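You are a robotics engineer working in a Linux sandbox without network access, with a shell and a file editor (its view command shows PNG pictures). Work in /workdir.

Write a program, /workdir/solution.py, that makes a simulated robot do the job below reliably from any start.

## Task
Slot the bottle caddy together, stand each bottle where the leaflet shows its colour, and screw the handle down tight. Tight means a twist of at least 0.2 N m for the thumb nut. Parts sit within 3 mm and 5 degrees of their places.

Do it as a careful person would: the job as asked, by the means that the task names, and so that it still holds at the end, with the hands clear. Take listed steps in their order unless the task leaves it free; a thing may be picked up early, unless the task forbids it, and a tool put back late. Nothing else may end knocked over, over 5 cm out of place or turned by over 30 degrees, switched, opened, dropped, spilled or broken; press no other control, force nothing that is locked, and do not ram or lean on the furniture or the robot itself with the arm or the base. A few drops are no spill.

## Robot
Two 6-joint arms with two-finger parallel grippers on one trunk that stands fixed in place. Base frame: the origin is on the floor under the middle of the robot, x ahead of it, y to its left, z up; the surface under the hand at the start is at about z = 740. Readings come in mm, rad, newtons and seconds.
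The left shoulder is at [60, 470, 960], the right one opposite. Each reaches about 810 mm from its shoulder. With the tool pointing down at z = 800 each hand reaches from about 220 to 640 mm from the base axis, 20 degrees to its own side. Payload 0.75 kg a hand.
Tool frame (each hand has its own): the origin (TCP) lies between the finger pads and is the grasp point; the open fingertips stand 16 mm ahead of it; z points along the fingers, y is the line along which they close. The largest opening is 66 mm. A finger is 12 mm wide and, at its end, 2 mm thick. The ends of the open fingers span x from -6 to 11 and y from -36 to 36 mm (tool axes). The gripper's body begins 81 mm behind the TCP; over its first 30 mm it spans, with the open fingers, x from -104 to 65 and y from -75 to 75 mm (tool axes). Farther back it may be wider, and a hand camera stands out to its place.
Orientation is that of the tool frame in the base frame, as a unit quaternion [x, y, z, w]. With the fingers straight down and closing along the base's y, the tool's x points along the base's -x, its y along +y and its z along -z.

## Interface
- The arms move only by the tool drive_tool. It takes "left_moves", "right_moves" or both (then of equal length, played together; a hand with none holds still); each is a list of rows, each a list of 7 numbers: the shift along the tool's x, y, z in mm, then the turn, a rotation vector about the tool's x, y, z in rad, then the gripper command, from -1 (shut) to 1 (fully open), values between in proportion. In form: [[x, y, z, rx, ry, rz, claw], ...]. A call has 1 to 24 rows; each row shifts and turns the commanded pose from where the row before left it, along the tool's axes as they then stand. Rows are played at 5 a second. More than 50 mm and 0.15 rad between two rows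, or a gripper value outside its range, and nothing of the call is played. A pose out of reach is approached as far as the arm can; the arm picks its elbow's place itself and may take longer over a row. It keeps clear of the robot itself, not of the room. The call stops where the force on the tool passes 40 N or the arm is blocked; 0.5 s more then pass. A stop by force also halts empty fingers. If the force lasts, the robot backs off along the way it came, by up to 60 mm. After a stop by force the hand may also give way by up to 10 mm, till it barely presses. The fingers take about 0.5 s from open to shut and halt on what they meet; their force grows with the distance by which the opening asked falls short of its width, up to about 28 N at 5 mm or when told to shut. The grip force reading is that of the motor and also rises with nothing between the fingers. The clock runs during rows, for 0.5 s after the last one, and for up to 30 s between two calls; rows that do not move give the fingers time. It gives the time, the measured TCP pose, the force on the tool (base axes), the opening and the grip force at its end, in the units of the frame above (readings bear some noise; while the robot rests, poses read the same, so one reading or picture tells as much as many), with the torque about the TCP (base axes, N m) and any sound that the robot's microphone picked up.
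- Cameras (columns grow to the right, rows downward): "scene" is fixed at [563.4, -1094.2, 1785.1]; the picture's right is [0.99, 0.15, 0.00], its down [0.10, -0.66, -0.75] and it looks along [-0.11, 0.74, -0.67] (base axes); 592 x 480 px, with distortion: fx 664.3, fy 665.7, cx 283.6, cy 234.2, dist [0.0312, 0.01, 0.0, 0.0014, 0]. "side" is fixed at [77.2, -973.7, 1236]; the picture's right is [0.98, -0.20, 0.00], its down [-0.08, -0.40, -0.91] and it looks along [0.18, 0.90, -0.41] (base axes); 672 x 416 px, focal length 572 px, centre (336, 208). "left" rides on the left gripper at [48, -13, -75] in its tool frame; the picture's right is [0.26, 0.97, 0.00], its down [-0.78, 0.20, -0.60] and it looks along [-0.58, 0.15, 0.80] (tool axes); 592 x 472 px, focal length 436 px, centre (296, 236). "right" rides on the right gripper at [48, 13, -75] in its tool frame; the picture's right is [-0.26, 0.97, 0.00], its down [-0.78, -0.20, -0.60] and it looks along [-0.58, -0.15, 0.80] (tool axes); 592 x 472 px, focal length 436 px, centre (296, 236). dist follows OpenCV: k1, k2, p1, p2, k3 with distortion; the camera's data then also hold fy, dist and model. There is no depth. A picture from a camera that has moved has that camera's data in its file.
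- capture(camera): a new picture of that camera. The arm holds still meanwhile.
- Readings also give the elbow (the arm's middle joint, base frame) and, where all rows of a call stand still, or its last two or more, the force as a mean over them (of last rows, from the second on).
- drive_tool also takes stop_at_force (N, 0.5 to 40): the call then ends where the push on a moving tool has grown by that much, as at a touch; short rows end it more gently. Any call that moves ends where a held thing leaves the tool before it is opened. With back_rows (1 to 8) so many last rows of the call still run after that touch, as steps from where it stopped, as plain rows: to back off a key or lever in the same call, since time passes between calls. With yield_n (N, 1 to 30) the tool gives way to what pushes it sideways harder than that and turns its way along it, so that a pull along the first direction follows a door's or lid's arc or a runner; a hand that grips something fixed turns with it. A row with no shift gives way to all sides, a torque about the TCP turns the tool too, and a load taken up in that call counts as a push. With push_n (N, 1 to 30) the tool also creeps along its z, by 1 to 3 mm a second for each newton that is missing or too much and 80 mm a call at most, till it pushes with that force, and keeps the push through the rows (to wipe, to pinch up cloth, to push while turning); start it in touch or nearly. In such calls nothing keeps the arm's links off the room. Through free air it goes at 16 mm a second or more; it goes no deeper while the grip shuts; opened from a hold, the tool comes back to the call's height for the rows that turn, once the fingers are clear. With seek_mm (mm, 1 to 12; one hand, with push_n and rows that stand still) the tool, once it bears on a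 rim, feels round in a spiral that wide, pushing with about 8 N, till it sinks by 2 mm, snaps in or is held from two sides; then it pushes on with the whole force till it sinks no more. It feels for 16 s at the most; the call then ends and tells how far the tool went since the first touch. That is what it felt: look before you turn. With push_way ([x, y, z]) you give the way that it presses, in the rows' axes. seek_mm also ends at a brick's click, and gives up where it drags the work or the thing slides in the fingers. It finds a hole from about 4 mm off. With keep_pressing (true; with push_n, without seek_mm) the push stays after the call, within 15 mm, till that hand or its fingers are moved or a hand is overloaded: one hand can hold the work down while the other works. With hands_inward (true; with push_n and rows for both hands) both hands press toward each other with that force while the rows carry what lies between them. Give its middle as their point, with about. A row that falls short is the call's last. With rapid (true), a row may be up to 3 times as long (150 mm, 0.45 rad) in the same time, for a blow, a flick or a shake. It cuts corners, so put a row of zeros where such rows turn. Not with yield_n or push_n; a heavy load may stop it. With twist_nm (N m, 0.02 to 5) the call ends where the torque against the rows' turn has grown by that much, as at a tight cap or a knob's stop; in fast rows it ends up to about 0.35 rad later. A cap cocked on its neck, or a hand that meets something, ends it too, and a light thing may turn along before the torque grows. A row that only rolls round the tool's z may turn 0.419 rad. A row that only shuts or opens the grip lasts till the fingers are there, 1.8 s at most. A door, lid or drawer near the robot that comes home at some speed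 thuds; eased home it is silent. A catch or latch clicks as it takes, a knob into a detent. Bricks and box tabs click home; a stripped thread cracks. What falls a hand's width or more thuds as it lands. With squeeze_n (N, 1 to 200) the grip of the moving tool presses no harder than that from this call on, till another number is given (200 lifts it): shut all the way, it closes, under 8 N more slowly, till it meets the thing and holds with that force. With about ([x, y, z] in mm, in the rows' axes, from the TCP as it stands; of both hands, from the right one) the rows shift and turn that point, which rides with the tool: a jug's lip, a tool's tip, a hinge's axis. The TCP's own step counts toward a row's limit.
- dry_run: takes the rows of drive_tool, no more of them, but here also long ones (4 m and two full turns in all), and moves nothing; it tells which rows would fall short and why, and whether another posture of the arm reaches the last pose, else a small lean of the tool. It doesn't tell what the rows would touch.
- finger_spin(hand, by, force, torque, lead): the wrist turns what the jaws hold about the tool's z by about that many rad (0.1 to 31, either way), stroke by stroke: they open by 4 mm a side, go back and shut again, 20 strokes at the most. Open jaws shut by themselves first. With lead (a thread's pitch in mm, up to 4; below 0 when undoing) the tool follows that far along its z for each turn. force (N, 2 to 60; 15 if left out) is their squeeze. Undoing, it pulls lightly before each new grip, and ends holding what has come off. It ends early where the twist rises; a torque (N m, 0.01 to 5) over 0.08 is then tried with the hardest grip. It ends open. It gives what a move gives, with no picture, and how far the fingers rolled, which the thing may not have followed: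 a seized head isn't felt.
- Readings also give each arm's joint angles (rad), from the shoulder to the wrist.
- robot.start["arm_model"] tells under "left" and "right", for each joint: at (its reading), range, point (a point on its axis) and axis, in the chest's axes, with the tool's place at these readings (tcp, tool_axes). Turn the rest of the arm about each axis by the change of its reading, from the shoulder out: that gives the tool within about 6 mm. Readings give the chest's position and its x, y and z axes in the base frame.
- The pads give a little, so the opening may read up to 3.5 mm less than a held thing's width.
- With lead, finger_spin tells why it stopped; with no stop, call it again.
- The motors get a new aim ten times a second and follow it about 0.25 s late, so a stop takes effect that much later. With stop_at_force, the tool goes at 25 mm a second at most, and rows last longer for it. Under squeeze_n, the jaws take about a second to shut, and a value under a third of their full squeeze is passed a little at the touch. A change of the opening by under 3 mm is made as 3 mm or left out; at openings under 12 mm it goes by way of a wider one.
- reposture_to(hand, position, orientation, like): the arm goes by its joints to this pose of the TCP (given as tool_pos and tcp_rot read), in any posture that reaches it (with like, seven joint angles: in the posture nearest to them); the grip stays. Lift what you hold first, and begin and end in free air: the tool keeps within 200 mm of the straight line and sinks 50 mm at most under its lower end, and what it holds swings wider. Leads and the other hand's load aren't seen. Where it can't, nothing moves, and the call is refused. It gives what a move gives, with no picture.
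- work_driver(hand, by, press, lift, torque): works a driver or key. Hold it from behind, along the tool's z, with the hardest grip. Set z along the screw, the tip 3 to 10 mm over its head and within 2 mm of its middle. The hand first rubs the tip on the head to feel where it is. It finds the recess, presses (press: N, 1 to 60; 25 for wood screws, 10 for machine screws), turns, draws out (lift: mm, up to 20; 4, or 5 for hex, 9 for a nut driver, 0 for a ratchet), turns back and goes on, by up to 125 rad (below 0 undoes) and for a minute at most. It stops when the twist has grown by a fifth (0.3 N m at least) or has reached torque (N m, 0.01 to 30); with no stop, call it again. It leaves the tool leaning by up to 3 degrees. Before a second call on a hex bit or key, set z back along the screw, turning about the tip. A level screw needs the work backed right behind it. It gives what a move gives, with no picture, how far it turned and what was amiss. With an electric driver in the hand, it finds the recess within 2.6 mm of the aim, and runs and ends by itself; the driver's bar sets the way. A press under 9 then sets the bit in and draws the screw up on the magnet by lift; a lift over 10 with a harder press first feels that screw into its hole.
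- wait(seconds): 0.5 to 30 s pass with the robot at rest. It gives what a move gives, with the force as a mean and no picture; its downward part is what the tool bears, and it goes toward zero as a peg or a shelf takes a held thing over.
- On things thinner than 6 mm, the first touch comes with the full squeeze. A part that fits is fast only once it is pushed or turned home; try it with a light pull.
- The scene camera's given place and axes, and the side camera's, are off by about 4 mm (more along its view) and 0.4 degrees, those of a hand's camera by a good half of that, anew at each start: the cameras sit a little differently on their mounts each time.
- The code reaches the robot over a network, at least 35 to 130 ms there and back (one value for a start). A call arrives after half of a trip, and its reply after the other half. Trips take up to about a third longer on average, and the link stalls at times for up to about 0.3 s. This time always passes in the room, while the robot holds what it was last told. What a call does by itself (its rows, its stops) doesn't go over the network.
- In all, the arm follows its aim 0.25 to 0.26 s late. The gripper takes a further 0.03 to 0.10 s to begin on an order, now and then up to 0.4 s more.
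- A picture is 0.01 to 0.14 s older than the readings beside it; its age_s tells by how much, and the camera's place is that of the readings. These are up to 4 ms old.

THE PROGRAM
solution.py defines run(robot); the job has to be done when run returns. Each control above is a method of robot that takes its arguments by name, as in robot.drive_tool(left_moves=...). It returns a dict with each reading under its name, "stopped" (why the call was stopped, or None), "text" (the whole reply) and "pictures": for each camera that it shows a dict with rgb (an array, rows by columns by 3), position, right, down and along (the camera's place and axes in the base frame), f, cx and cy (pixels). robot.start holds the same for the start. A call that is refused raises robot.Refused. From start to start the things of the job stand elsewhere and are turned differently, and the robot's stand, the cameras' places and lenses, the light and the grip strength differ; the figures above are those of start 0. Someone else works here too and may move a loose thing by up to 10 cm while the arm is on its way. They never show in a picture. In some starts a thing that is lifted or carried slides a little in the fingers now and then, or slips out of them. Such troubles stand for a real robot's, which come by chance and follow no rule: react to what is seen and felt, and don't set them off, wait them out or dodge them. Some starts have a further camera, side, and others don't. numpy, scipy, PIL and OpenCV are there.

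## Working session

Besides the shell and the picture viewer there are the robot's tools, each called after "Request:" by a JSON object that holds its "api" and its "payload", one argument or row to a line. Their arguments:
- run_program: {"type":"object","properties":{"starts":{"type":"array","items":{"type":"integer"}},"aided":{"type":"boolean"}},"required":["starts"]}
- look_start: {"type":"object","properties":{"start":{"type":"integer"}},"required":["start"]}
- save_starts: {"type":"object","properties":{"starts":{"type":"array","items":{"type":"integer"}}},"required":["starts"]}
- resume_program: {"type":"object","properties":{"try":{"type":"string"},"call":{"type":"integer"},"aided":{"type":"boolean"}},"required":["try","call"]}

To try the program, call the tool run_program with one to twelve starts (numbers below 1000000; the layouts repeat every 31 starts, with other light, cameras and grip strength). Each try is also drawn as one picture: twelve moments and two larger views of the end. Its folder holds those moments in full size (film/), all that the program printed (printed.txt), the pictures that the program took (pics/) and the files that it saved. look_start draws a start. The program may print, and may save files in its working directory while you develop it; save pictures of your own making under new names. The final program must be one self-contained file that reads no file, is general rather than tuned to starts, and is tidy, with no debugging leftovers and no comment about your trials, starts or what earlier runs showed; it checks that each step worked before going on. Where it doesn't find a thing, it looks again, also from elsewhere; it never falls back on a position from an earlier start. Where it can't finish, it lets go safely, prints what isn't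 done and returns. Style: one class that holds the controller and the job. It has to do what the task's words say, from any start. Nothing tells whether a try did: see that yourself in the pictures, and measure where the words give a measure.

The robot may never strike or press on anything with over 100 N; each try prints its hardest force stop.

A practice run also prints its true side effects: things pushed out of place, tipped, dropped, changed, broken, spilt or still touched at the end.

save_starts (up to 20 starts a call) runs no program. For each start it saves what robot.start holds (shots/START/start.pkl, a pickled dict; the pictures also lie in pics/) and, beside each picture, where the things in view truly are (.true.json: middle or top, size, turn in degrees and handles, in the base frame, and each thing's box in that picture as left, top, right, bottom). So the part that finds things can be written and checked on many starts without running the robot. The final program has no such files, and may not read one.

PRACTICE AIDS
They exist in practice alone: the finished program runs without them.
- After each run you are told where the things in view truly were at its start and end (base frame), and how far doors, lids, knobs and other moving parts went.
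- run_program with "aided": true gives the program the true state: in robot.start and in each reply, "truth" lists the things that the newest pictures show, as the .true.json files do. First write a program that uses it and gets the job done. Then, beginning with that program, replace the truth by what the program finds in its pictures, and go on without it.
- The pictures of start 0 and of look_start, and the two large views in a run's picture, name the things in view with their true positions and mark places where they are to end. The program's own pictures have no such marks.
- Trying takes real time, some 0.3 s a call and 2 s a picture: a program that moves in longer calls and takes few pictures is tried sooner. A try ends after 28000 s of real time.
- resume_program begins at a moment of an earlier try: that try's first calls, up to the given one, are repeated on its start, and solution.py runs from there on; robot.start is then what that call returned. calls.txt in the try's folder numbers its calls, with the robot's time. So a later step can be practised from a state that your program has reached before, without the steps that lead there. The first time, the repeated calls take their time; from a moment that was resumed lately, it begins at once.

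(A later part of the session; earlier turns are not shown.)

```bash
cd /workdir && cat src/d_filter.py src/e_looking.py
```

```text
# ---------------------------------------------------------------- grips and reach

def handling(width, opening, weight, pinch, depth, shifts, leans, lift, entry, stops, back=55):
    """How a kind of thing is handled.

    The fingers come from back along their axis, and meet it at the height pinch, depth ahead of the TCP.
    It leaves its place by lift, and comes to its seat from entry above. Each stop on the way down has a
    height and the error that is allowed there: sideways, but in height at the last.
    """
    return SimpleNamespace(**locals())


HANDLING = {
    "middle": handling(6, 22, 0.5, 45, 5, (0, -15, 15), (10, 20, 30), 75, 190, {162: 3, 143: 3, 73: 2, 53: 4, 0: 2.5}),
    "side": handling(6, 22, 0.5, 45, 5, (0, -15, 15), (10, 20, 30, 40), 75, 120, {96: 3, 76: 2, 53: 4, 0: 2.5}),
    "cross": handling(6, 22, 0.5, 45, 5, (-42, -34, -26, 26, 34, 42), (15, 23, 30, 38), 75, 85,
                      {70: 2, 50: 2.5, 20: 4, 0: 2.5}),
    **{kind: handling(29, 48, 3.7, 141, 0, (0,), (15, 25, 33, 45), 35, 155, {72: 3.5, 35: 4, 7: 1.6, 0: 2.5})
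       for kind in BOTTLES},
    "handle": handling(24, 62, 0.5, 7.5, 11, (0, -25, 25, -50, 50), (10, 20, 30, 40), 35, 45, {29: 1.5, 14: 4, 0: 2.5}),
    "nut": handling(26, 48, 0.4, 9.5, 9.5, (0,), (15, 30, 45), 35, 30, {7: 0.8, 0: 1.3}),
    "frame": handling(12, 44, 0, 125, 0, (0,), (10, 20, 30, 40), 0, 0, {}, 105),
}
RETREAT, ELBOW_ROOM = 35, 60
# The thread's pitch, the last joint's angle at either end of a stroke, and the twist to be read on a tight nut.
PITCH, STROKE, TIGHT = 1.0, 2.7, 0.32
# The shoulder can't raise a full bottle much farther out than this.
LOADED_REACH = 610


@cache
def grips(kind):
    """Tool poses in a thing's frame with their costs, and the turns that leave the thing as it is.

    Rough grips reach farther but only serve to move a thing on the table: those askew, or leaning too far.
    """
    how, tools = HANDLING[kind], []
    angles = list(product(how.shifts, np.r_[0, how.leans, np.negative(how.leans)], [0]))
    if kind == "handle":
        angles += product([0], (-43, -33, 33, 43), (-38, -22, 22, 38))
    for shift, lean, skew in angles:
        tool = (pose(shift, 0, how.pinch) @ pointing(skew * DEG, lean * DEG)
                @ pose(-4.5 * abs(np.sin(lean * DEG)), 0, -how.depth))
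        tools.append(raised(tool, max(0, 2.5 - carry(tool, finger_shape(1).corners)[:, 2].min())))
    turns = np.array([pose(yaw=yaw * DEG) for yaw in range(0, 360, 15 if kind in ROUND else 180)])
    return SimpleNamespace(tools=np.array(tools), costs=np.square(np.divide(angles, (40, 22, 16))).sum(1), turns=turns,
                           rough=(np.abs(angles) > (np.inf, 0 if kind == "nut" else 40, 0)).any(1))


def strain(root, wrists):
    """What the stretch of an arm costs with its wrist at some places."""
    stretch = norm(wrists - root[:3, 3], axis=-1)
    return ((stretch - 540).clip(0) / 30) ** 2 + 3 * (stretch - 594).clip(0)


def overload(root, kind, places, setting):
    """What it costs to take a bottle from some far poses, or to set it down there."""
    excess = (outreach(root, places) - LOADED_REACH).clip(0) * (kind in BOTTLES)
    return (excess / 12) ** 2 if setting else excess / 30


def efforts(root, kind, places, rise, setting):
    """The strain of holding a thing at each of some poses and higher by rise, with each grip and in each turn."""
    wrists, places = grips(kind).turns @ grips(kind).tools[:, None] @ [0, 0, -HAND, 1], np.reshape(places, (-1, 4, 4))
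    wrists = np.einsum("nij,gtj->ngti", places[:, :3], wrists, optimize=True)
    return strain(root, wrists) + strain(root, wrists + rise * UP) + overload(root, kind, places, setting)[:, None, None]


def lifting(root, kind, tool):
    """The tool poses by which a thing leaves its place; a far bottle is first drawn in, just above the table."""
    excess, lift = outreach(root, tool) - LOADED_REACH, HANDLING[kind].lift
    if kind not in BOTTLES or excess < 10:
        return [raised(tool, lift / 2), raised(tool, lift)]
    inward = excess * unit((root - tool)[:2, 3])
    return [*(pose(*part * inward, 14) @ tool for part in (0.1, 0.4, 0.7, 1)), pose(*inward, lift) @ tool]


def awkwardness(q):
    """What a posture costs for being near the joints' limits."""
    room = np.minimum(q - JOINT_LOW, JOINT_HIGH - q)
    return np.inf if room.min() < 0.01 else (((0.35 - np.delete(room, 2)).clip(0) / 0.15) ** 2).sum() + 0.05 * q[3:] @ q[3:]


def tightness(gap):
    return (max(25 - gap, 0) / 9) ** 2 if gap > 3 else np.inf


def crampedness(kind, at, obstacles):
    """What each grip and turn costs for the room that the open hand has with a thing at a pose."""
    hand = [(finger_shape(side), pose(y=side * HANDLING[kind].opening / 2)) for side in (-1, 1)]
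    hand.append((arm_shapes("left")[3], np.eye(4)))
    return np.array([[tightness(clearance([(shape, at @ turn @ grip @ local) for shape, local in hand], obstacles, 25))
                      for turn in grips(kind).turns] for grip in grips(kind).tools])


def seat_for(kind, parent, local, entry, stops):
    """A place to put a thing, with the cost of each grip there."""
    return SimpleNamespace(kind=kind, parent=parent, local=local, entry=entry, stops=list(stops.items()),
                           costs=grips(kind).costs[:, None], thing=None)


def spot_for(kind, parent, local):
    """A place outside the caddy to put a thing."""
    return seat_for(kind, parent, local, HANDLING[kind].lift, {24: 1.5, 6: 4, 0: 3} if kind in BOARDS else {12: 8, 0: 8})


def level_poses(places, ways):
    """Poses on the table for places and headings given as complex numbers."""
    poses = np.tile(pose(z=TABLE), (len(places), 1, 1))
    poses[:, :2, 3], poses[:, :2, 0] = np.c_[places.real, places.imag], np.c_[ways.real, ways.imag]
    poses[:, :2, 1] = np.c_[-ways.imag, ways.real]
    return poses


def dragged(frames, ends, pulls, steps=12):
    """The poses through which frames slide when their end walls are pulled along; the far feet trail."""
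    ways = ends * (frames[:, 0, 0] + 1j * frames[:, 1, 0])
    walls, path = frames[:, 0, 3] + 1j * frames[:, 1, 3] + STUD_X * ways, [frames]
    for _ in range(steps):
        walls, ways = walls + pulls / steps, 240 * ways + pulls / steps
        ways /= np.abs(ways)
        path.append(level_poses(walls - STUD_X * ways, ends * ways))
    return np.stack(path, 1)


def wall(end):
    return pose(end * STUD_X, yaw=np.pi / 2)


# ---------------------------------------------------------------- the controller

# Where the left hand looks from (x, y, z, heading and lean in degrees), in rounds; the right one mirrors it.
OUTLOOKS = (((230, 500, 1110, 0, -5), (230, 330, 1120, 0, -5), (270, 200, 1100, -35, 0), (200, 120, 1060, 0, -10),
             (430, 230, 1060, -150, -5), (450, 380, 1080, -55, 0), (420, 380, 1060, 0, 20)),
            ((400, 520, 1080, -25, 15), (380, 250, 1080, 10, 15), (350, 150, 1060, -20, 15), (330, 130, 1060, -70, -5),
             (480, 300, 1070, 170, -15), (520, 480, 1070, -120, -10), (330, 450, 1080, -90, -10)))

# The spreads of an arm's errors: joint offsets, joint drift, the camera's place on the hand, the shoulder's place.
ARM_SPREAD = np.array([[0.02, 0.02, 0.025, 0.045, 0.04, 0.045], [0.0014, 0.0016, 0.002, 0.002, 0.0022, 0.002],
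                       [2.0, 2.0, 3.5, 0.005, 0.005, 0.005], [3.5, 3.5, 2.5, 0.004, 0.005, 0]])
IN_MM = np.array([1, 1, 1, 100, 100, 100])
SLOTTED = np.diag(np.square([1.5, 0.6, 0.8, 0.012, 0.006, 0.005]))
GRIPPED = np.diag(np.square([2.0, 0.25, 2.0, 0.008, 0.04, 0.008]))


def upright(kind, shift, turn):
    """The covariance of a thing that stands on its base."""
    return np.diag(np.square([shift, shift, 0.3, 0.002, 0.002, 0 if kind in ROUND else turn]))


def swing(angle):
    """The covariance of a bottle that swings about its cap."""
    gain = adjoint(pose(z=HANDLING["cider"].pinch))[:, 3:5]
    return angle ** 2 * gain @ gain.T


class Caddy:
    """Holds the estimate of the scene, the arm control and the job."""

    def __init__(self, robot):
        self.robot, self.reading = robot, robot.start
        self.rng = np.random.default_rng(1)
        self.covariance = np.diag(np.tile(ARM_SPREAD.ravel(), 2) ** 2)
        self.arms, self.things = {}, []
        for index, hand in enumerate(HANDS):
            q = self.joints(hand)
            mount = inv(forward(shoulder(hand), q)) @ self.camera_reading(robot.start["pictures"][hand])
            self.arms[hand] = SimpleNamespace(
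                slot=ARM_SPREAD.size * index, offset=np.zeros(6), drift=np.zeros(6), drift_at=q, eye=mount,
                root=shoulder(hand), mount=mount, cast=np.zeros(2, np.float32), aim=None, synced=False, came_from=q,
                goal=q, lag=np.zeros(6), stick=np.zeros(6), way=np.zeros(6), claw=1.0, held=None)
        self.frame, self.stand, self.leaflet = (self.add(kind) for kind in ("frame", "stand", "leaflet"))
        for place, kind in enumerate(("side", "side", "middle", "cross", "cross"), -2):
            self.anchor(self.add(kind), self.stand, pose(0, place * STAND_PITCH, STAND_FLOOR), SLOTTED)
        for kind in ("handle", *BOTTLES, *BOTTLES, "nut", "nut"):
            self.add(kind)
        self.cells, self.table, self.venture, self.seats, self.snags = None, None, None, [], []

    # ------------------------------------------------------------ readings and the filter

    def joints(self, hand):
        """The arm's joint angles as read, from both the joints' and the tool's reading."""
        tool = assemble(Rotation.from_quat(self.reading[f"{hand}_tcp_rot"]).as_matrix(), self.reading[f"{hand}_tool_pos"])
        q = np.delete(self.reading[f"{hand}_joint angles"], 2) * JOINT_SIGNS[hand]
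        weights = np.array([1, 1, 1, 200, 200, 200])
        gain = weights[:, None] * (inv(adjoint(tool)) @ joint_twists(shoulder(hand), q))
        return q + np.linalg.solve(gain.T @ gain + 300 ** 2 * np.eye(6),
                                   gain.T @ (weights * step_between(forward(shoulder(hand), q), tool)))

    def width(self, hand):
        return self.reading[f"{hand}_width"]

    @staticmethod
    def camera_reading(picture):
        axes = np.array([picture["right"], picture["down"], picture["along"]]).T
        return assemble(Rotation.from_matrix(axes).as_matrix(), picture["position"])

    def kinship(self, hand, q):
        return np.exp(-norm((q - self.arms[hand].drift_at) * [1, 1, 1, 0.7, 0.7, 0.3]) / 0.8)

    def error(self, hand, q):
        """True less read joint angles: a lasting offset, and a drift that holds only near the last look."""
        arm = self.arms[hand]
        return arm.offset + arm.drift * self.kinship(hand, q)

    def true_joints(self, hand, q=None):
        q = self.joints(hand) if q is None else q
        return q + self.error(hand, q)

    def tool(self, hand, q=None):
        return forward(self.arms[hand].root, self.true_joints(hand, q))

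    def parts(self, hand):
        return arm_parts(hand, self.arms[hand].root, self.true_joints(hand), self.width(hand))

    def where(self, thing):
        if thing.parent is None:
            return thing.local
        return (self.tool(thing.parent) if thing.parent in HANDS else self.where(thing.parent)) @ thing.local

    def known(self, *kinds):
        """The things, of these kinds or of all, whose places are known."""
        return [thing for thing in self.things if (thing.kind in kinds or not kinds)
                and not thing.lost and not getattr(thing.parent, "lost", False)]

    def sway(self, thing, q=None):
        """How the state's errors move a thing, or a hand at the reading q: a twist for each."""
        if thing in HANDS:
            arm, gain = self.arms[thing], np.zeros((6, len(self.covariance)))
            gain[:, arm.slot:arm.slot + 12] = np.tile(joint_twists(arm.root, self.true_joints(thing, q)), 2)
            gain[:, arm.slot + 18:arm.slot + 24] = adjoint(arm.root)
            return gain
        gain = np.zeros((6, len(self.covariance))) if thing.parent is None else self.sway(thing.parent)
        gain[:, thing.slot:thing.slot + 6] = adjoint(self.where(thing))
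        return gain

    def drift_to(self, hand, q):
        arm, keep = self.arms[hand], self.kinship(hand, q)
        part = slice(arm.slot + 6, arm.slot + 12)
        self.covariance[part] *= keep
        self.covariance[:, part] *= keep
        self.covariance[part, part] += np.diag((1 - keep ** 2) * ARM_SPREAD[1] ** 2)
        arm.drift, arm.drift_at = arm.drift * keep, q

    def add(self, kind):
        thing = SimpleNamespace(slot=len(self.covariance), kind=kind, shape=shape_of(kind), parent=None, local=None,
                                lost=True, misses=0, home=None)
        self.covariance = np.pad(self.covariance, (0, 6))
        self.things.append(thing)
        return thing

    def anchor(self, thing, parent, local, spread):
        """Sets what a thing rests on or is held by, its pose there, and how unsure that is."""
        thing.parent, thing.local, thing.lost, thing.misses = parent, local, False, 0
        part = slice(thing.slot, thing.slot + 6)
        self.covariance[part] = self.covariance[:, part] = 0
        self.loosen(thing, spread)

    def loosen(self, thing, spread):
        part = slice(thing.slot, thing.slot + 6)
        self.covariance[part, part] += spread

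    def absorb(self, result):
        """Updates the filter with a match; a long step counts for less, as it is only nearly linear."""
        soften = inv(np.eye(6) + result.information @ result.noise * max(1, norm(result.step * IN_MM) / 2.5) ** 3)
        information, evidence = soften @ result.information, soften @ result.evidence
        reach = self.covariance @ result.gain.T
        kalman = reach @ inv(np.eye(6) + information @ result.gain @ reach)
        change = kalman @ evidence
        self.covariance -= kalman @ information @ reach.T
        self.covariance = (self.covariance + self.covariance.T) / 2
        for arm in self.arms.values():
            offset, drift, eye, root = change[arm.slot:arm.slot + ARM_SPREAD.size].reshape(-1, 6)
            arm.offset, arm.drift = arm.offset + offset, arm.drift + drift
            arm.eye, arm.root = arm.eye @ step_pose(eye), arm.root @ step_pose(root)
        for thing in self.things:
            if thing.local is not None:
                thing.local = thing.local @ step_pose(change[thing.slot:thing.slot + 6])

    # ------------------------------------------------------------ looking

    def blank_view(self, hand, q):
        picture = self.robot.start["pictures"][hand]
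        view = SimpleNamespace(hand=hand, q=q, size=picture["rgb"].shape[:2], focal=picture["f"],
                               centre=np.array([picture["cx"], picture["cy"]]) - 0.5, width=self.width(hand))
        view.mask = finger_mask(view, self.arms[hand].eye, view.width)
        view.parts = self.parts(OTHER[hand])
        return view

    def snap(self, hand):
        arm = self.arms[hand]
        picture = self.robot.capture(camera=hand)["pictures"][hand]
        view = self.blank_view(hand, inverse(shoulder(hand), self.camera_reading(picture) @ inv(arm.mount)))
        develop(view, picture["rgb"])
        tint(view, arm.cast)
        return view

    def camera(self, view):
        return self.tool(view.hand, view.q) @ self.arms[view.hand].eye

    def scenery(self, view, but=()):
        """All that may hide something in a view: shapes, their poses and a margin for each."""
        return ([(shape, at, 3.0) for shape, at in view.parts] + [(shape_of("room"), np.eye(4), 0.0)]
                + [(thing.shape, self.where(thing), 0.0) for thing in self.known() if thing not in but])

    def compare(self, view, thing, extra=0.0, shape=None):
        """Matches a thing where the filter expects it, give or take extra, and leaves its estimate as it is."""
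        self.drift_to(view.hand, view.q)
        if thing.parent == OTHER[view.hand]:
            self.drift_to(thing.parent, self.joints(thing.parent))
        at, sway, camera = self.where(thing), self.sway(thing), self.sway(view.hand, view.q)
        if thing.parent == view.hand:
            at, sway = self.tool(view.hand, view.q) @ thing.local, camera.copy()
            sway[:, thing.slot:thing.slot + 6] = adjoint(at)
        slot, back = self.arms[view.hand].slot, inv(self.camera(view))
        camera[:, slot + 12:slot + 18] = adjoint(self.camera(view))
        gain = inv(adjoint(at)) @ (sway - camera)
        but = [other for other in self.things if other is thing or (shape and other.parent is thing)]
        blockers = [(other, back @ place, margin) for other, place, margin in self.scenery(view, but)]
        result = match(view, shape or thing.shape, back @ at, gain @ self.covariance @ gain.T + extra, blockers, self.rng)
        if result:
            result.gain, result.extra = gain, extra
            if thing.kind in BOTTLES and thing.parent in HANDS:
                result.noise += swing(0.05 if thing.parent == view.hand else 0.005)
        return result

    def see_fingers(self, view):
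        """Finds how the camera really sits on the hand from the edges of both fingers."""
        arm = self.arms[view.hand]
        points = np.vstack([finger_shape(side).marks + [0, side * view.width / 2, 0] for side in (-1, 1)])
        ways = np.vstack([finger_shape(side).mark_ways for side in (-1, 1)])

        def sampler(at):
            inside = (np.abs(project(view, carry(at, points)) - view.centre) < view.centre - 6).all(1)
            return points[inside], unit(np.cross(ways, points - inv(at)[:3, 3]))[inside]
        gain = np.zeros((6, len(self.covariance)))
        gain[:, arm.slot + 12:arm.slot + 18] = -adjoint(arm.eye)
        result = match(view, finger_shape(1), inv(arm.eye), gain @ self.covariance @ gain.T, [], self.rng, sampler)
        if result and result.fit > 0.55:
            result.gain, result.noise = gain, np.diag(np.square([0.6, 0.2, 0.4, 0.003, 0.003, 0.003]))
            self.absorb(result)
            view.mask = finger_mask(view, arm.eye, view.width)

    def play(self, thing):
        """The covariance by which a thing may shift unseen."""
        if thing.parent in HANDS:
            gain = adjoint(inv(thing.local))
            return gain @ GRIPPED @ gain.T
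        return SLOTTED if thing.parent and thing.kind not in ROUND else upright(thing.kind, 3, 0.03)

    def study(self, view, thing):
        """Updates the filter with a thing's match in a view, and tells whether it was seen."""
        best, least = self.compare(view, thing), 0.42
        if best is None:
            return False
        for scale in (1, 3):
            if best.count > 40 and best.fit < (0.75 if thing.parent in HANDS else 0.55):
                wider = self.compare(view, thing, scale ** 2 * self.play(thing))
                if wider and wider.count > 40 and wider.merit > best.merit + 0.15 * best.fit + 0.02 * scale:
                    best, least = wider, 0.46 + 0.02 * scale
        if best.fit < least or best.colour < 0.3:
            thing.misses += best.count > 40
            return False
        self.loosen(thing, best.extra)
        thing.misses = 0
        for _ in range(4):
            self.absorb(best)
            best = norm(best.step * IN_MM) > 2.5 and self.compare(view, thing)
            if not best or best.fit < 0.42:
                break
        return True

    def look(self, hand):
        """Takes a picture, learns from all that it shows, and gives the things that were seen."""
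        view = self.snap(hand)
        things = sorted(self.known(*HANDLING, "stand"), key=lambda thing: (thing.parent != hand, -thing.shape.radius))
        view.seen = [thing for thing in things if self.study(view, thing)]
        return view

    def find(self, thing, views):
        """Searches some views for a thing that stands anywhere on the table."""
        riders = [(other.shape, other.local) for other in self.things if other.parent is thing is self.stand]
        shape = joined([*riders, (thing.shape, np.eye(4))]) if riders else None
        thing.lost, options, matches = True, [], []
        for view in views:
            camera = self.camera(view)
            rest = unclaimed(view, camera, self.scenery(view))
            options += [(score, view, at) for score, at in guesses(rest, camera, shape or thing.shape, self.rng)]
        spread, others = upright(thing.kind, min(20, 0.2 * thing.shape.radius), 0.15), self.obstacles()
        for _, view, at in sorted(options, key=lambda option: -option[0])[:12]:
            self.anchor(thing, None, at, spread)
            result = self.compare(view, thing, shape=shape)
            if (result and result.fit > 0.45 and result.colour > 0.45 and result.count > 0.25 * len(thing.shape.points)
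                    and clearance([(thing.shape, at @ step_pose(result.step))], others, 0) > -6):
                matches.append((result.merit + 0.05 * np.log(result.count), result, view, at))
        for _, result, first, at in sorted(matches, key=lambda found: -found[0])[:3]:
            self.anchor(thing, None, at, spread)
            self.absorb(result)
            if sum(self.vote(view, thing, shape) for view in (first, *views)) > 0:
                return True
        thing.lost = True
        return False

    def vote(self, view, thing, shape):
        """1 if a view shows a newly found thing, which it then places better; -1 if it should and doesn't."""
        result = self.compare(view, thing, shape=shape)
        if not result or result.count < max(40, 0.15 * len(thing.shape.points)):
            return 0
        if result.fit < 0.42 or result.colour < 0.3:
            return -1
        self.absorb(result)
        return 1

    def read_leaflet(self, views):
        for view in views:
            found = self.leaflet.lost and leaflet_dots(view, self.camera(view))
            if found:
                self.anchor(self.leaflet, None, found[0], 0)
                self.cells = found[1]

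    def interpret(self, views):
        """Checks what is known against the views of a survey, and searches them for what is not."""
        for kind in ("frame", "leaflet", "stand", *BOARDS, *reversed(BOTTLES), "handle", "nut"):
            if kind == "leaflet":
                self.read_leaflet(views)
                continue
            for thing in self.known(kind):
                thing.misses = 0
                if not any([self.study(view, thing) for view in views]) and thing.misses and thing.parent is None:
                    thing.lost = True
            for thing in self.things:
                if thing.kind == kind and thing.lost and kind not in BOARDS:
                    self.find(thing, views)

    def survey(self):
        """Looks over the whole table with both hands, and again from other places while something is missing."""
        views = []
        for outlooks in OUTLOOKS:
            for hand in sorted(HANDS, key=lambda hand: -self.tool(hand)[0, 3]):
                self.rest(OTHER[hand])
                for x, y, z, yaw, lean in outlooks:
                    self.travel(hand, pose(x, SIDE[hand] * y, z) @ pointing(SIDE[hand] * yaw * DEG, lean * DEG))
                    views.append(self.snap(hand))
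                if self.table is None:
                    self.calibrate(hand, [view for view in views if view.hand == hand])
            self.interpret(views)
            if len(self.known()) == len(self.things):
                self.table = self.table if self.table is not None else self.table_outline(views)
                return
        raise RuntimeError("can't find: " + ", ".join(thing.kind for thing in self.things if thing.lost))

    def calibrate(self, hand, views):
        arm = self.arms[hand]
        arm.cast = table_cast(views).astype(np.float32)
        for view in views:
            tint(view, arm.cast)
            self.see_fingers(view)

    def table_outline(self, views):
        """The half planes of the table: each side lies a little short of where the grey round the things ends."""
        points = np.array(list(product(range(100, 1000, 10), range(-900, 1000, 10), [TABLE])))
        votes = np.zeros(len(points))
        for view in views:
            back, cast = inv(self.camera(view)), self.arms[view.hand].cast
            grey = norm(cv2.blur(view.chroma.astype(np.float32), (7, 7)) - cast, axis=2) < 0.045
            free = in_sight(view, points, back, [(shape, back @ at, 20) for shape, at, _ in self.scenery(view)])
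            votes += free * np.where(lookup(grey, project(view, carry(back, points))), 1, -1)
        feet = np.vstack([carry(self.where(thing), thing.shape.corners[thing.shape.corners[:, 2] < 12])
                          for thing in self.known()])

        def side(facing, angles):
            along = pose(yaw=facing)[:3, 1]
            near, options = np.abs(points @ along - (feet @ along).mean()) < 0.6 * np.ptp(feet @ along), []
            for outward in (pose(yaw=facing + angle * DEG)[:3, 0] for angle in angles):
                least = (feet @ outward).max()
                strips = ((points[near] @ outward - least) / 5).clip(0).astype(int)
                scores = np.cumsum(np.bincount(strips, np.interp(votes[near], (-1, 0, 1), (-3, -0.2, 1))))
                options.append((scores.max(), [*outward[:2], -least - max(0, 5 * scores.argmax() - 10)]))
            return max(options)[1]
        front = side(np.pi, range(-25, 26))
        return np.array([front, *(side(np.arctan2(front[1], front[0]) + k * np.pi / 2, [0]) for k in (1, 2, 3))])
```

```bash
cd /workdir && cat src/f_motion.py
```

```text
    # ------------------------------------------------------------ moving

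    def drive(self, hand, aims, turn=0.147, **options):
        """Plays commanded poses as rows, and tells whether all of them were played."""
        arm, rows = self.arms[hand], []
        for aim in aims:
            step = step_between(arm.aim, aim)
            for left in range(int(max(norm(step[:3]) / 49, norm(step[3:]) / turn)) + 1, 0, -1):
                step = step_between(arm.aim, aim) / left
                step = np.r_[step[:3].round(1), step[3:].round(4)]
                arm.aim = arm.aim @ step_pose(step)
                rows.append([*step.tolist(), arm.claw])
        for first in range(0, len(rows), 24):
            self.reading = self.robot.drive_tool(**{f"{hand}_moves": rows[first:first + 24]}, **options)
            if self.reading["stopped"] or "out of reach" in self.reading["text"]:
                self.take_over(hand)
                return False
        return True

    def load(self, hand):
        return HANDLING[self.arms[hand].held.kind].weight if self.arms[hand].held else 0.0

    def take_over(self, hand):
        """Goes on from where the arm is, after a call that left its commanded pose in doubt."""
        arm = self.arms[hand]
        arm.goal, arm.way, arm.synced = self.joints(hand), np.zeros(6), False
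        arm.aim = forward(shoulder(hand), arm.goal)

    def synchronise(self, hand):
        """Makes the commanded pose known again, by sending the arm to where it is."""
        arm, q = self.arms[hand], self.joints(hand)
        aim = forward(shoulder(hand), q - arm.lag + lead(q, 0, load=self.load(hand)))
        self.reading = self.robot.reposture_to(
            hand=hand, position=aim[:3, 3].tolist(), orientation=Rotation.from_matrix(aim[:3, :3]).as_quat().tolist(),
            like=list(self.reading[f"{hand}_joint angles"]))
        arm.aim, arm.goal, arm.way, arm.synced = aim, q, np.zeros(6), True

    def follow(self, hand, path, push=None, **options):
        """Leads an arm along true joint angles, allowing for its sag and its joints' friction.

        With push, the force that the tool is to exert, the move is taken to be in contact.
        """
        arm, aims = self.arms[hand], []
        arm.came_from = self.joints(hand)
        for q in path:
            q = q - self.error(hand, q)
            arm.way, arm.goal = np.clip(arm.way + (q - arm.goal) / 0.003, -1, 1), q
            ahead = lead(q, arm.way, np.zeros(3) if push is None else push, self.load(hand))
            aims.append(forward(shoulder(hand), q + ahead + arm.way * arm.stick - arm.lag))
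        done = self.drive(hand, aims + aims[-1:], **options)
        if done and push is None:
            self.trim(hand)
        return done

    def trim(self, hand):
        """Learns the sag and the friction of the joints that were being pulled along when an arm came to rest."""
        arm, q = self.arms[hand], self.joints(hand)
        pulled = (np.abs(arm.way) > 0.9) & (((q - arm.came_from) * arm.way > 0.003) | ((arm.goal - q) * arm.way > 0))
        change = (q - arm.goal) * pulled * (0.45 if np.abs(q - arm.came_from).max() < 0.4 else 0.2)
        arm.lag = np.clip(arm.lag + 0.6 * change, -0.04, 0.04)
        arm.stick = np.clip(arm.stick - 0.4 * change * arm.way, -0.008, 0.012)
        arm.goal = q

    def move(self, hand, targets, step=15.0, push=None, **options):
        """Takes the tool along straight lines to a pose or through several, by about step in each row."""
        arm = self.arms[hand]
        poses = [self.tool(hand, arm.goal), *np.reshape(targets, (-1, 4, 4))]
        marks = np.cumsum([0, *(stride(*pair) + 1e-6 for pair in zip(poses, poses[1:]))])
        parts = np.interp(eased(marks[-1] / step) * marks[-1], marks, range(len(poses))).clip(0, len(poses) - 1.000001)
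        path = [blend(*poses[int(part):int(part) + 2], part % 1) for part in parts]
        return self.follow(hand, [inverse(arm.root, tool) for tool in path], push, **options)

    def roll(self, hand, angle, step=0.4, **options):
        """Turns the last joint alone to an angle, by about step in each row, and tells whether it got there."""
        arm = self.arms[hand]
        aims = [arm.aim @ pose(yaw=part * (angle - arm.goal[5])) for part in eased(abs(angle - arm.goal[5]) / step)]
        arm.goal = np.r_[arm.goal[:5], angle]
        return self.drive(hand, aims, 0.41, **options)

    def set_claw(self, hand, width):
        arm, claw = self.arms[hand], 2 * width / OPENING - 1
        if arm.claw != claw:
            arm.claw = claw
            self.drive(hand, [arm.aim] * 2)

    def obstacles(self, but=()):
        return [(shape_of("room"), np.eye(4), 0)] + [(thing.shape, self.where(thing), 0) for thing in self.known()
                                                     if thing.parent not in HANDS and thing not in but]

    def room(self, hand, q, obstacles, enough, width=None):
        """The clearance, up to enough, at true joint angles of an arm with its load, or empty at some width.

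        The robot keeps clear of its own body by the angles that it reads.
        """
        arm = self.arms[hand]
        parts, as_read = (arm_parts(hand, root, angles, width or self.width(hand))[1:]
                          for root, angles in ((arm.root, q), (shoulder(hand), q - arm.offset)))
        if arm.held and not width:
            parts.append((arm.held.shape, parts[-1][1] @ arm.held.local))
        return clearance(parts, obstacles, clearance(as_read, [(shape_of("room"), np.eye(4), 12)], enough))

    def waypoints(self, hand, start, goal):
        """Postures above the direct way and nearer to the shoulder, through which a route may lead."""
        arm, nodes = self.arms[hand], []
        for part in (0, 0.33, 0.67, 1):
            tool = forward(arm.root, start + part * (goal - start))
            if arm.held and arm.held.kind in BOTTLES:
                tool[:3, :3] = (pose(yaw=heading(tool @ arm.held.local)) @ inv(arm.held.local))[:3, :3]
            inward = unit((arm.root - tool)[:2, 3])
            for rise, back in product((0, 45, 100, 170, 260), (0, 40, 100, 190)):
                nodes.append(inverse(arm.root, pose(*back * inward, rise) @ tool))
        return [q for q in nodes if slack(q) > 0.03]

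    def route(self, hand, goal):
        """Postures between which straight moves of the joints lead to the goal, clear of all things."""
        arm = self.arms[hand]
        start = self.true_joints(hand, arm.goal)
        obstacles = [(shape_of("table"), np.eye(4), 230 if self.table is None else 0), *self.obstacles(),
                     *((shape, at, 18) for shape, at in self.parts(OTHER[hand]))]
        ends = [(forward(arm.root, q)[:3, 3], self.room(hand, q, obstacles, 30)) for q in (start, goal)]
        bottle = arm.held and arm.held.kind in BOTTLES
        slant = bottle and max(tilt(forward(arm.root, q) @ arm.held.local) for q in (start, goal)) + 12 * DEG
        far = max(LOADED_REACH, *(outreach(arm.root, forward(arm.root, q)) for q in (start, goal))) + 5

        def clear(q):
            tool = forward(arm.root, q)
            if bottle and (tilt(tool @ arm.held.local) > slant or outreach(arm.root, tool) > far):
                return False
            need = min(22, *(gap - 3 + 0.1 * norm(tool[:3, 3] - place) for place, gap in ends))
            return self.room(hand, q, obstacles, need) >= need

        def passable(first, second):
            count = int(self.span(hand, first, second) / 14) + 2
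            return all(clear(first + (second - first) * k / count) for k in self.rng.permutation(count - 1) + 1)
        if ends[1][1] < 0 or slack(goal) < -0.05:
            return None
        if passable(start, goal):
            return [start, goal]
        nodes = [start, goal, *filter(clear, self.waypoints(hand, start, goal))]
        costs = np.array([[norm((first - second) * [5, 5, 4, 2, 2, 1]) + 1 for first in nodes] for second in nodes])
        checked = set()
        while len(checked) < 400:
            before, path = dijkstra(costs, indices=1, return_predecessors=True)[1], [0]
            while path[-1] not in (1, -9999):
                path.append(before[path[-1]])
            if path[-1] != 1:
                break
            for edge in set(zip(path, path[1:])) - checked:
                checked.add(edge)
                if not passable(nodes[edge[0]], nodes[edge[1]]):
                    costs[edge] = costs[edge[::-1]] = np.inf
                    break
            else:
                return [nodes[index] for index in path]
        return None

    def span(self, hand, first, second):
        """About how far the hand goes between two postures, its turn included."""
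        tools = [forward(self.arms[hand].root, first + part * (second - first)) for part in (0, 0.5, 1)]
        return stride(*tools[:2]) + stride(*tools[1:])

    def try_travel(self, hand, target):
        """Takes the tool to a pose through free air, and tells whether there is a way."""
        arm = self.arms[hand]
        if not arm.synced:
            self.synchronise(hand)
        path = self.route(hand, inverse(arm.root, target)) or []
        for first, second in zip(path, path[1:]):
            parts = eased(self.span(hand, first, second) / (28 if arm.held else 42))
            if not self.follow(hand, [first + part * (second - first) for part in parts]):
                raise RuntimeError(f"the {hand} arm was stopped on its way")
        return bool(path)

    def travel(self, hand, target):
        if not self.try_travel(hand, target):
            raise RuntimeError(f"the {hand} arm finds no clear way")

    def rest(self, hand):
        target = pose(250, 450 * SIDE[hand], 1100) @ pointing(0)
        if norm(step_between(self.tool(hand), target) * IN_MM) > 40:
            self.travel(hand, target)

    def vantages(self, hand, sights, beside=(), distances=(240, 320, 400)):
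        """Tool poses from which a camera learns most about things at given poses, the best first."""
        arm, view, options = self.arms[hand], self.blank_view(hand, None), []
        view.parts += beside
        obstacles = [(shape_of("table"), np.eye(4), 20), *self.obstacles(), *((shape, at, 18) for shape, at in view.parts)]
        sights = [(thing.shape, at, self.scenery(view, [thing])) for thing, at in sights]
        target = carry(sights[0][1], sights[0][0].middle)
        for yaw, lean, away in product(range(0, 360, 15), (-20, 0, 20, 40), distances):
            tool = pointing(yaw * DEG, lean * DEG)
            eye = tool @ arm.eye
            tool[:3, 3] = target - away * (eye[:3, 2] - 0.15 * eye[:3, 1]) - eye[:3, 3]
            q, back = inverse(arm.root, tool), inv(tool @ arm.eye)
            if slack(q) > 0.15 and self.room(hand, q, obstacles, 30) >= 30:
                doubt = 0.1 * awkwardness(q)
                for shape, at, scenery in sights:
                    blockers = [(other, back @ place, margin) for other, place, margin in scenery]
                    gain = in_picture(view, *edge_samples(view, shape, back @ at, blockers), back @ at)[2] / IN_MM
                    doubt += np.trace(inv(0.03 * gain.T @ gain + np.eye(6) / 9))
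                options.append((doubt, tool))
        return [tool for _, tool in sorted(options, key=lambda option: option[0])]

    def face(self, hand, sights, **options):
        """Takes a free hand to where it sees some things well, and tells whether there is such a place."""
        self.set_claw(hand, OPENING)
        return any(self.try_travel(hand, tool) for tool in self.vantages(hand, sights, **options)[:4])
```

```bash
cd /workdir && cat src/g_choosing.py
```

```text
    # ------------------------------------------------------------ choosing grips and places

    def make_seats(self):
        """The places in the caddy, in the leaflet's order."""
        cells = [pose(x, y, FLOOR) for y in (CELL / 2, -CELL / 2) for x in (-CELL, 0, CELL)]
        places = {"middle": [pose(z=FLOOR)], "side": [pose(0, side * CELL, FLOOR) for side in (-1, 1)],
                  "cross": [pose(side * CELL / 2, 0, FLOOR, np.pi / 2) for side in (-1, 1)],
                  **{kind: [cell for cell, shown in zip(cells, self.cells) if shown == paint]
                     for kind, paint in BOTTLES.items()},
                  "handle": [pose(z=WALL_TOP)],
                  "nut": [pose(end * STUD_X, 0, THREAD_TOP) for end in (-1, 1)]}
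        seats, parts = [], [(self.frame.shape, np.eye(4), 0)]
        for kind in places:
            for local in places[kind]:
                how, others = HANDLING[kind], parts + [(shape_of(kind), at, 0) for at in places[kind] if at is not local]
                seat = seat_for(kind, self.frame, local, how.entry, how.stops)
                seat.costs = np.where(grips(kind).rough[:, None], np.inf, seat.costs + crampedness(kind, local, others))
                seats.append(seat)
            parts += [(shape_of(kind), at, 0) for at in places[kind]]
        return seats

    def loose(self, *kinds):
        return [thing for thing in self.known(*kinds) if all(seat.thing is not thing for seat in self.seats)]

    def ease(self, kind, places, seat=None):
        """The least cost, for each hand and grip, of taking a thing from some poses or of seating it there."""
        rise, costs = (seat.entry, seat.costs) if seat else (HANDLING[kind].lift, 0)
        return np.stack([(efforts(self.arms[hand].root, kind, places, rise, seat is not None) + costs).min(2)
                         for hand in HANDS], 1)

    def stance(self, hand, kind, tool, leaving, free, obstacles, limit):
        """What it costs, up to limit, to be at a tool pose, at one with the fingers free, and at some with the thing."""
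        how, root = HANDLING[kind], self.arms[hand].root
        stages = [(tool, how.opening), (free, how.opening), *((at, how.width) for at in leaving)]
        postures = [inverse(root, at) for at, _ in stages]
        wrists = np.array([tool, stages[-1][0]]) @ [0, 0, -HAND, 1]
        cost, gap = strain(root, wrists[:, :3]).sum() + max(map(awkwardness, postures)), 25
        cost += sum(4 for side, snag in self.snags if side == hand and stride(snag, tool) < 100)
        for q, (_, width) in zip(postures, stages):
            if cost + tightness(gap) < limit:
                gap = self.room(hand, q, obstacles, gap, width)
        return cost + tightness(gap)

    def ways(self, hand, thing, grip, seat, limit, since=None, spare=0.0):
        """The costs, under limit, and turns in which to take a thing or to put it in a seat, the best first.

        Those are left out that cost more than spare over the best; rolling the wrist from the pose since costs too.
        """
        at, root, kind = self.where(seat or thing), self.arms[hand].root, thing.kind
        ways, turns, obstacles = [], grips(kind).turns, self.obstacles([thing])
        tools = at @ turns @ grip
        extras = np.full(len(tools), overload(root, kind, at, seat is not None))
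        if not seat and extras[0]:
            extras += tightness(clearance([(thing.shape, place) for place in lifting(root, kind, at)[1:]], obstacles, 25))
        if since is not None:
            extras += [0.15 * (inverse(root, tool)[5] - inverse(root, since)[5]) ** 2 for tool in tools]
        bounds = extras + strain(root, (tools @ [0, 0, -HAND, 1])[:, :3])
        for index in np.argsort(bounds):
            if bounds[index] < limit:
                tool = tools[index]
                if seat:
                    leaving, free = [raised(tool, seat.entry / 2), raised(tool, seat.entry)], raised(tool, RETREAT)
                else:
                    leaving, free = lifting(root, kind, tool), tool @ pose(z=-HANDLING[kind].back)
                cost = extras[index] + self.stance(hand, kind, tool, leaving, free, obstacles, limit - extras[index])
                if cost < limit:
                    ways.append((cost, turns[index]))
                    limit = min(limit, cost - 0.1 + spare)
        return sorted(ways, key=lambda way: way[0])

    def choose(self, things, seat, limit=30.0):
        """The best thing, hand and grip for a seat, or None."""
        kind, best, options = seat.kind, None, []
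        costs, there = grips(kind).costs, self.ease(kind, self.where(seat), seat)[0]
        for thing in things:
            bounds = there + self.ease(kind, self.where(thing))[0]
            options += [(bound, thing, *index) for index, bound in np.ndenumerate(bounds)]
        for bound, thing, side, index in sorted(options, key=lambda option: option[0]):
            hand, grip = HANDS[side], grips(kind).tools[index]
            for taking, turn in self.ways(hand, thing, grip, None, limit - there[side, index])[:1] if bound < limit else ():
                since = self.where(thing) @ turn @ grip
                for setting, _ in self.ways(hand, thing, grip, seat, limit - costs[index] - taking, since)[:1]:
                    limit = costs[index] + taking + setting
                    best = SimpleNamespace(thing=thing, hand=hand, grip=turn @ grip, cost=limit)
        return best

    def overhang(self, points):
        """How far points lie outside the area that is surely table."""
        return (points[..., :2] @ self.table[:, :2].T + self.table[:, 2]).max(-1)

    def spots(self, thing, keep_out):
        """Free places on the table for a thing, and what their crowding and distance cost."""
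        at = self.where(thing)
        places = (np.arange(200, 720, 20)[:, None] + 1j * np.arange(-600, 600, 20)).ravel()
        places = level_poses(places, np.full(len(places), np.exp(1j * heading(at))))
        feet = thing.shape.corners @ pose(yaw=heading(at))[:3, :3].T + places[:, None, :3, 3]
        places = places[self.overhang(feet).max(1) < -25]
        obstacles = self.obstacles([thing]) + keep_out
        gaps = np.array([clearance([(thing.shape, place)], obstacles, 80) for place in places])
        costs = ((80 - gaps) / 25) ** 2 + norm(places[:, :3, 3] - at[:3, 3], axis=1) / 250
        places, costs = list(places[gaps > 15]), list(costs[gaps > 15])
        if thing.kind == "nut" and not self.open_seats("handle"):
            places += [self.where(self.frame) @ pose(x, 0, WALL_TOP + HANDLE_HEIGHT) for x in range(-70, 71, 35)]
            costs += [6.0] * 5
        return np.array(places), np.array(costs)

    def choose_spot(self, thing, seats, keep_out=()):
        """A free place to which a thing can be taken, and from there best to one of some seats."""
        kind, (places, costs) = thing.kind, self.spots(thing, list(keep_out))
        taking = np.array([[min((cost for cost, _ in self.ways(hand, thing, grip, None, 25)), default=np.inf)
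                            for grip in grips(kind).tools] for hand in HANDS])
        spot = spot_for(kind, None, None)
        if len(places) and taking.min() < np.inf:
            onward = [self.ease(kind, places) + self.ease(kind, self.where(seat), seat) for seat in seats]
            costs += (self.ease(kind, places, spot) + taking).min((1, 2)) + np.min(onward, (0, 2, 3)).clip(0, 40)
            for _ in range(12):
                spot.local = places[costs.argmin()]
                plan = self.choose([thing], spot)
                if plan:
                    return plan, spot
                costs[norm(places[:, :3, 3] - spot.local[:3, 3], axis=1) < 30] += 100
        return None, None

    def workplace_costs(self, frames):
        """What the rest of the job would cost with the frame at each of some poses."""
        total = 0
        for kind in HANDLING:
            seats, things = self.open_seats(kind), self.loose(kind)
            if seats:
                there = np.array([self.ease(kind, frames @ seat.local, seat) for seat in seats])
                here = self.ease(kind, [self.where(thing) for thing in things])
                here -= here.min((1, 2), keepdims=True)
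                costs = (there + here[:, None, None]).min((3, 4))
                if kind not in BOARDS:
                    costs = np.minimum(costs, 6 + there.min((2, 3)))
                total += np.min([costs[order, range(len(seats))].sum(0)
                                 for order in permutations(range(len(things)), len(seats))], 0)
        return total

    def berth_gaps(self, things, frames):
        """The distance from some things to the frame at each of some poses."""
        points = np.vstack([carry(self.where(thing), thing.shape.feelers[::4]) for thing in things])
        local = (points[points[:, 2] < TABLE + 200, :2] - frames[..., None, :2, 3]) @ frames[..., :2, :2]
        return norm((np.abs(local) - [117, 82]).clip(0), axis=-1).min(-1)

    def brink_costs(self, frames):
        feet = np.c_[box(-100, 100, -65, 65, 0, 0)[:4], np.ones(4)]
        return self.overhang(feet @ frames.swapaxes(-1, -2)).max(-1).clip(0)

    def site_costs(self, frames):
        """What it costs to leave the frame at each of some poses."""
        fixed = self.berth_gaps(self.loose("stand", "leaflet", *BOARDS), frames)
        costs = self.workplace_costs(frames) + self.brink_costs(frames) + ((50 - fixed).clip(0) / 12) ** 2
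        for thing in self.loose(*ROUND, "handle"):
            costs += (6 if thing.kind == "handle" else 1.5) * (self.berth_gaps([thing], frames) < ELBOW_ROOM)
        return costs

    def drag_costs(self, paths, ends):
        """What it costs to drag the frame along each of some paths by the given end."""
        walls = np.where(ends[:, None, None] > 0, wall(1), wall(-1))
        costs = (self.ease("frame", paths[:, 0] @ walls) + self.ease("frame", paths[:, -1] @ walls)) / 2
        costs = 3 + (costs + grips("frame").costs / 2).min((1, 2)) + self.brink_costs(paths[:, 1:]).max(1)
        for things in (self.loose("stand", "leaflet", *BOARDS), *zip(self.loose(*ROUND, "handle"))):
            gaps = self.berth_gaps(things, paths[:, ::2])
            lack = (np.minimum(gaps[:, 0] - 3, 25) - gaps.min(1)).clip(0)
            costs += np.minimum(2 * lack, 1.5 if things[0].kind in ROUND else 6 if len(things) == 1 else 100)
        return costs

    def drag_plans(self):
        """Series of up to four drags, each an end and a path, that leave the frame in a better place."""
        places, ways = np.meshgrid(np.arange(300, 580, 20)[:, None] + 1j * np.arange(-120, 200, 20),
                                   np.exp(1j * np.arange(0, 180, 15) * DEG))
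        goals = level_poses(places.ravel(), ways.ravel())
        worth = self.site_costs(goals)
        goals, worth = goals[np.argsort(worth)[:60]], np.sort(worth)[:60]
        pulls = np.outer((25, 50, 85, 130, 180), np.exp(1j * np.arange(0, 360, 20) * DEG)).ravel()
        ends, pulls = np.repeat((-1, 1), len(pulls)), np.tile(pulls, 2)
        start = pose(*self.where(self.frame)[:2, 3], TABLE, heading(self.where(self.frame)))
        beam, plans, stay = [(0.0, start, [])], [], self.site_costs(start[None])[0]
        for _ in range(4):
            options = []
            for spent, frame, drags in beam:
                paths = dragged(np.tile(frame, (len(ends), 1, 1)), ends, pulls)
                costs = spent + np.abs(pulls) / 100 + self.drag_costs(paths, ends)
                off, turned = (paths[:, -1, None] - goals)[..., :2, 3], (paths[:, -1, None, :2, 0] * goals[:, :2, 1]).sum(2)
                hopes = costs + (worth + norm(off, axis=2) / 15 + 12 * np.abs(np.arcsin(turned.clip(-1, 1)))).min(1)
                options += [(hopes[k], costs[k], [*drags, (ends[k], paths[k])]) for k in np.argsort(hopes)[:40]]
            options.sort(key=lambda option: option[0])
            totals = self.site_costs(np.array([drags[-1][1][-1] for _, _, drags in options]))
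            plans += [(total + spent, drags) for total, (_, spent, drags) in zip(totals, options) if total + spent < stay - 3]
            beam = [(spent, drags[-1][1][-1], drags) for _, spent, drags in options[:12] if spent + worth[0] < stay - 6]
            if not beam:
                break
        return [drags for _, drags in sorted(plans, key=lambda plan: plan[0])]

    def choose_drag(self, end, path, but):
        """The best hand and grip, in the frame's own axes, for a drag, or None."""
        best, limit, obstacles = None, 25.0, self.obstacles([self.frame, *but])
        for hand, turn, index in product(HANDS, grips("frame").turns, np.argsort(grips("frame").costs)):
            grip, cost = wall(end) @ turn @ grips("frame").tools[index], grips("frame").costs[index]
            for at in path[::4]:
                free = at @ grip @ pose(z=-HANDLING["frame"].back)
                cost += self.stance(hand, "frame", at @ grip, [], free, obstacles, 2 * (limit - cost)) / 2
            if cost < limit:
                best, limit = (hand, grip), cost
        return best
```

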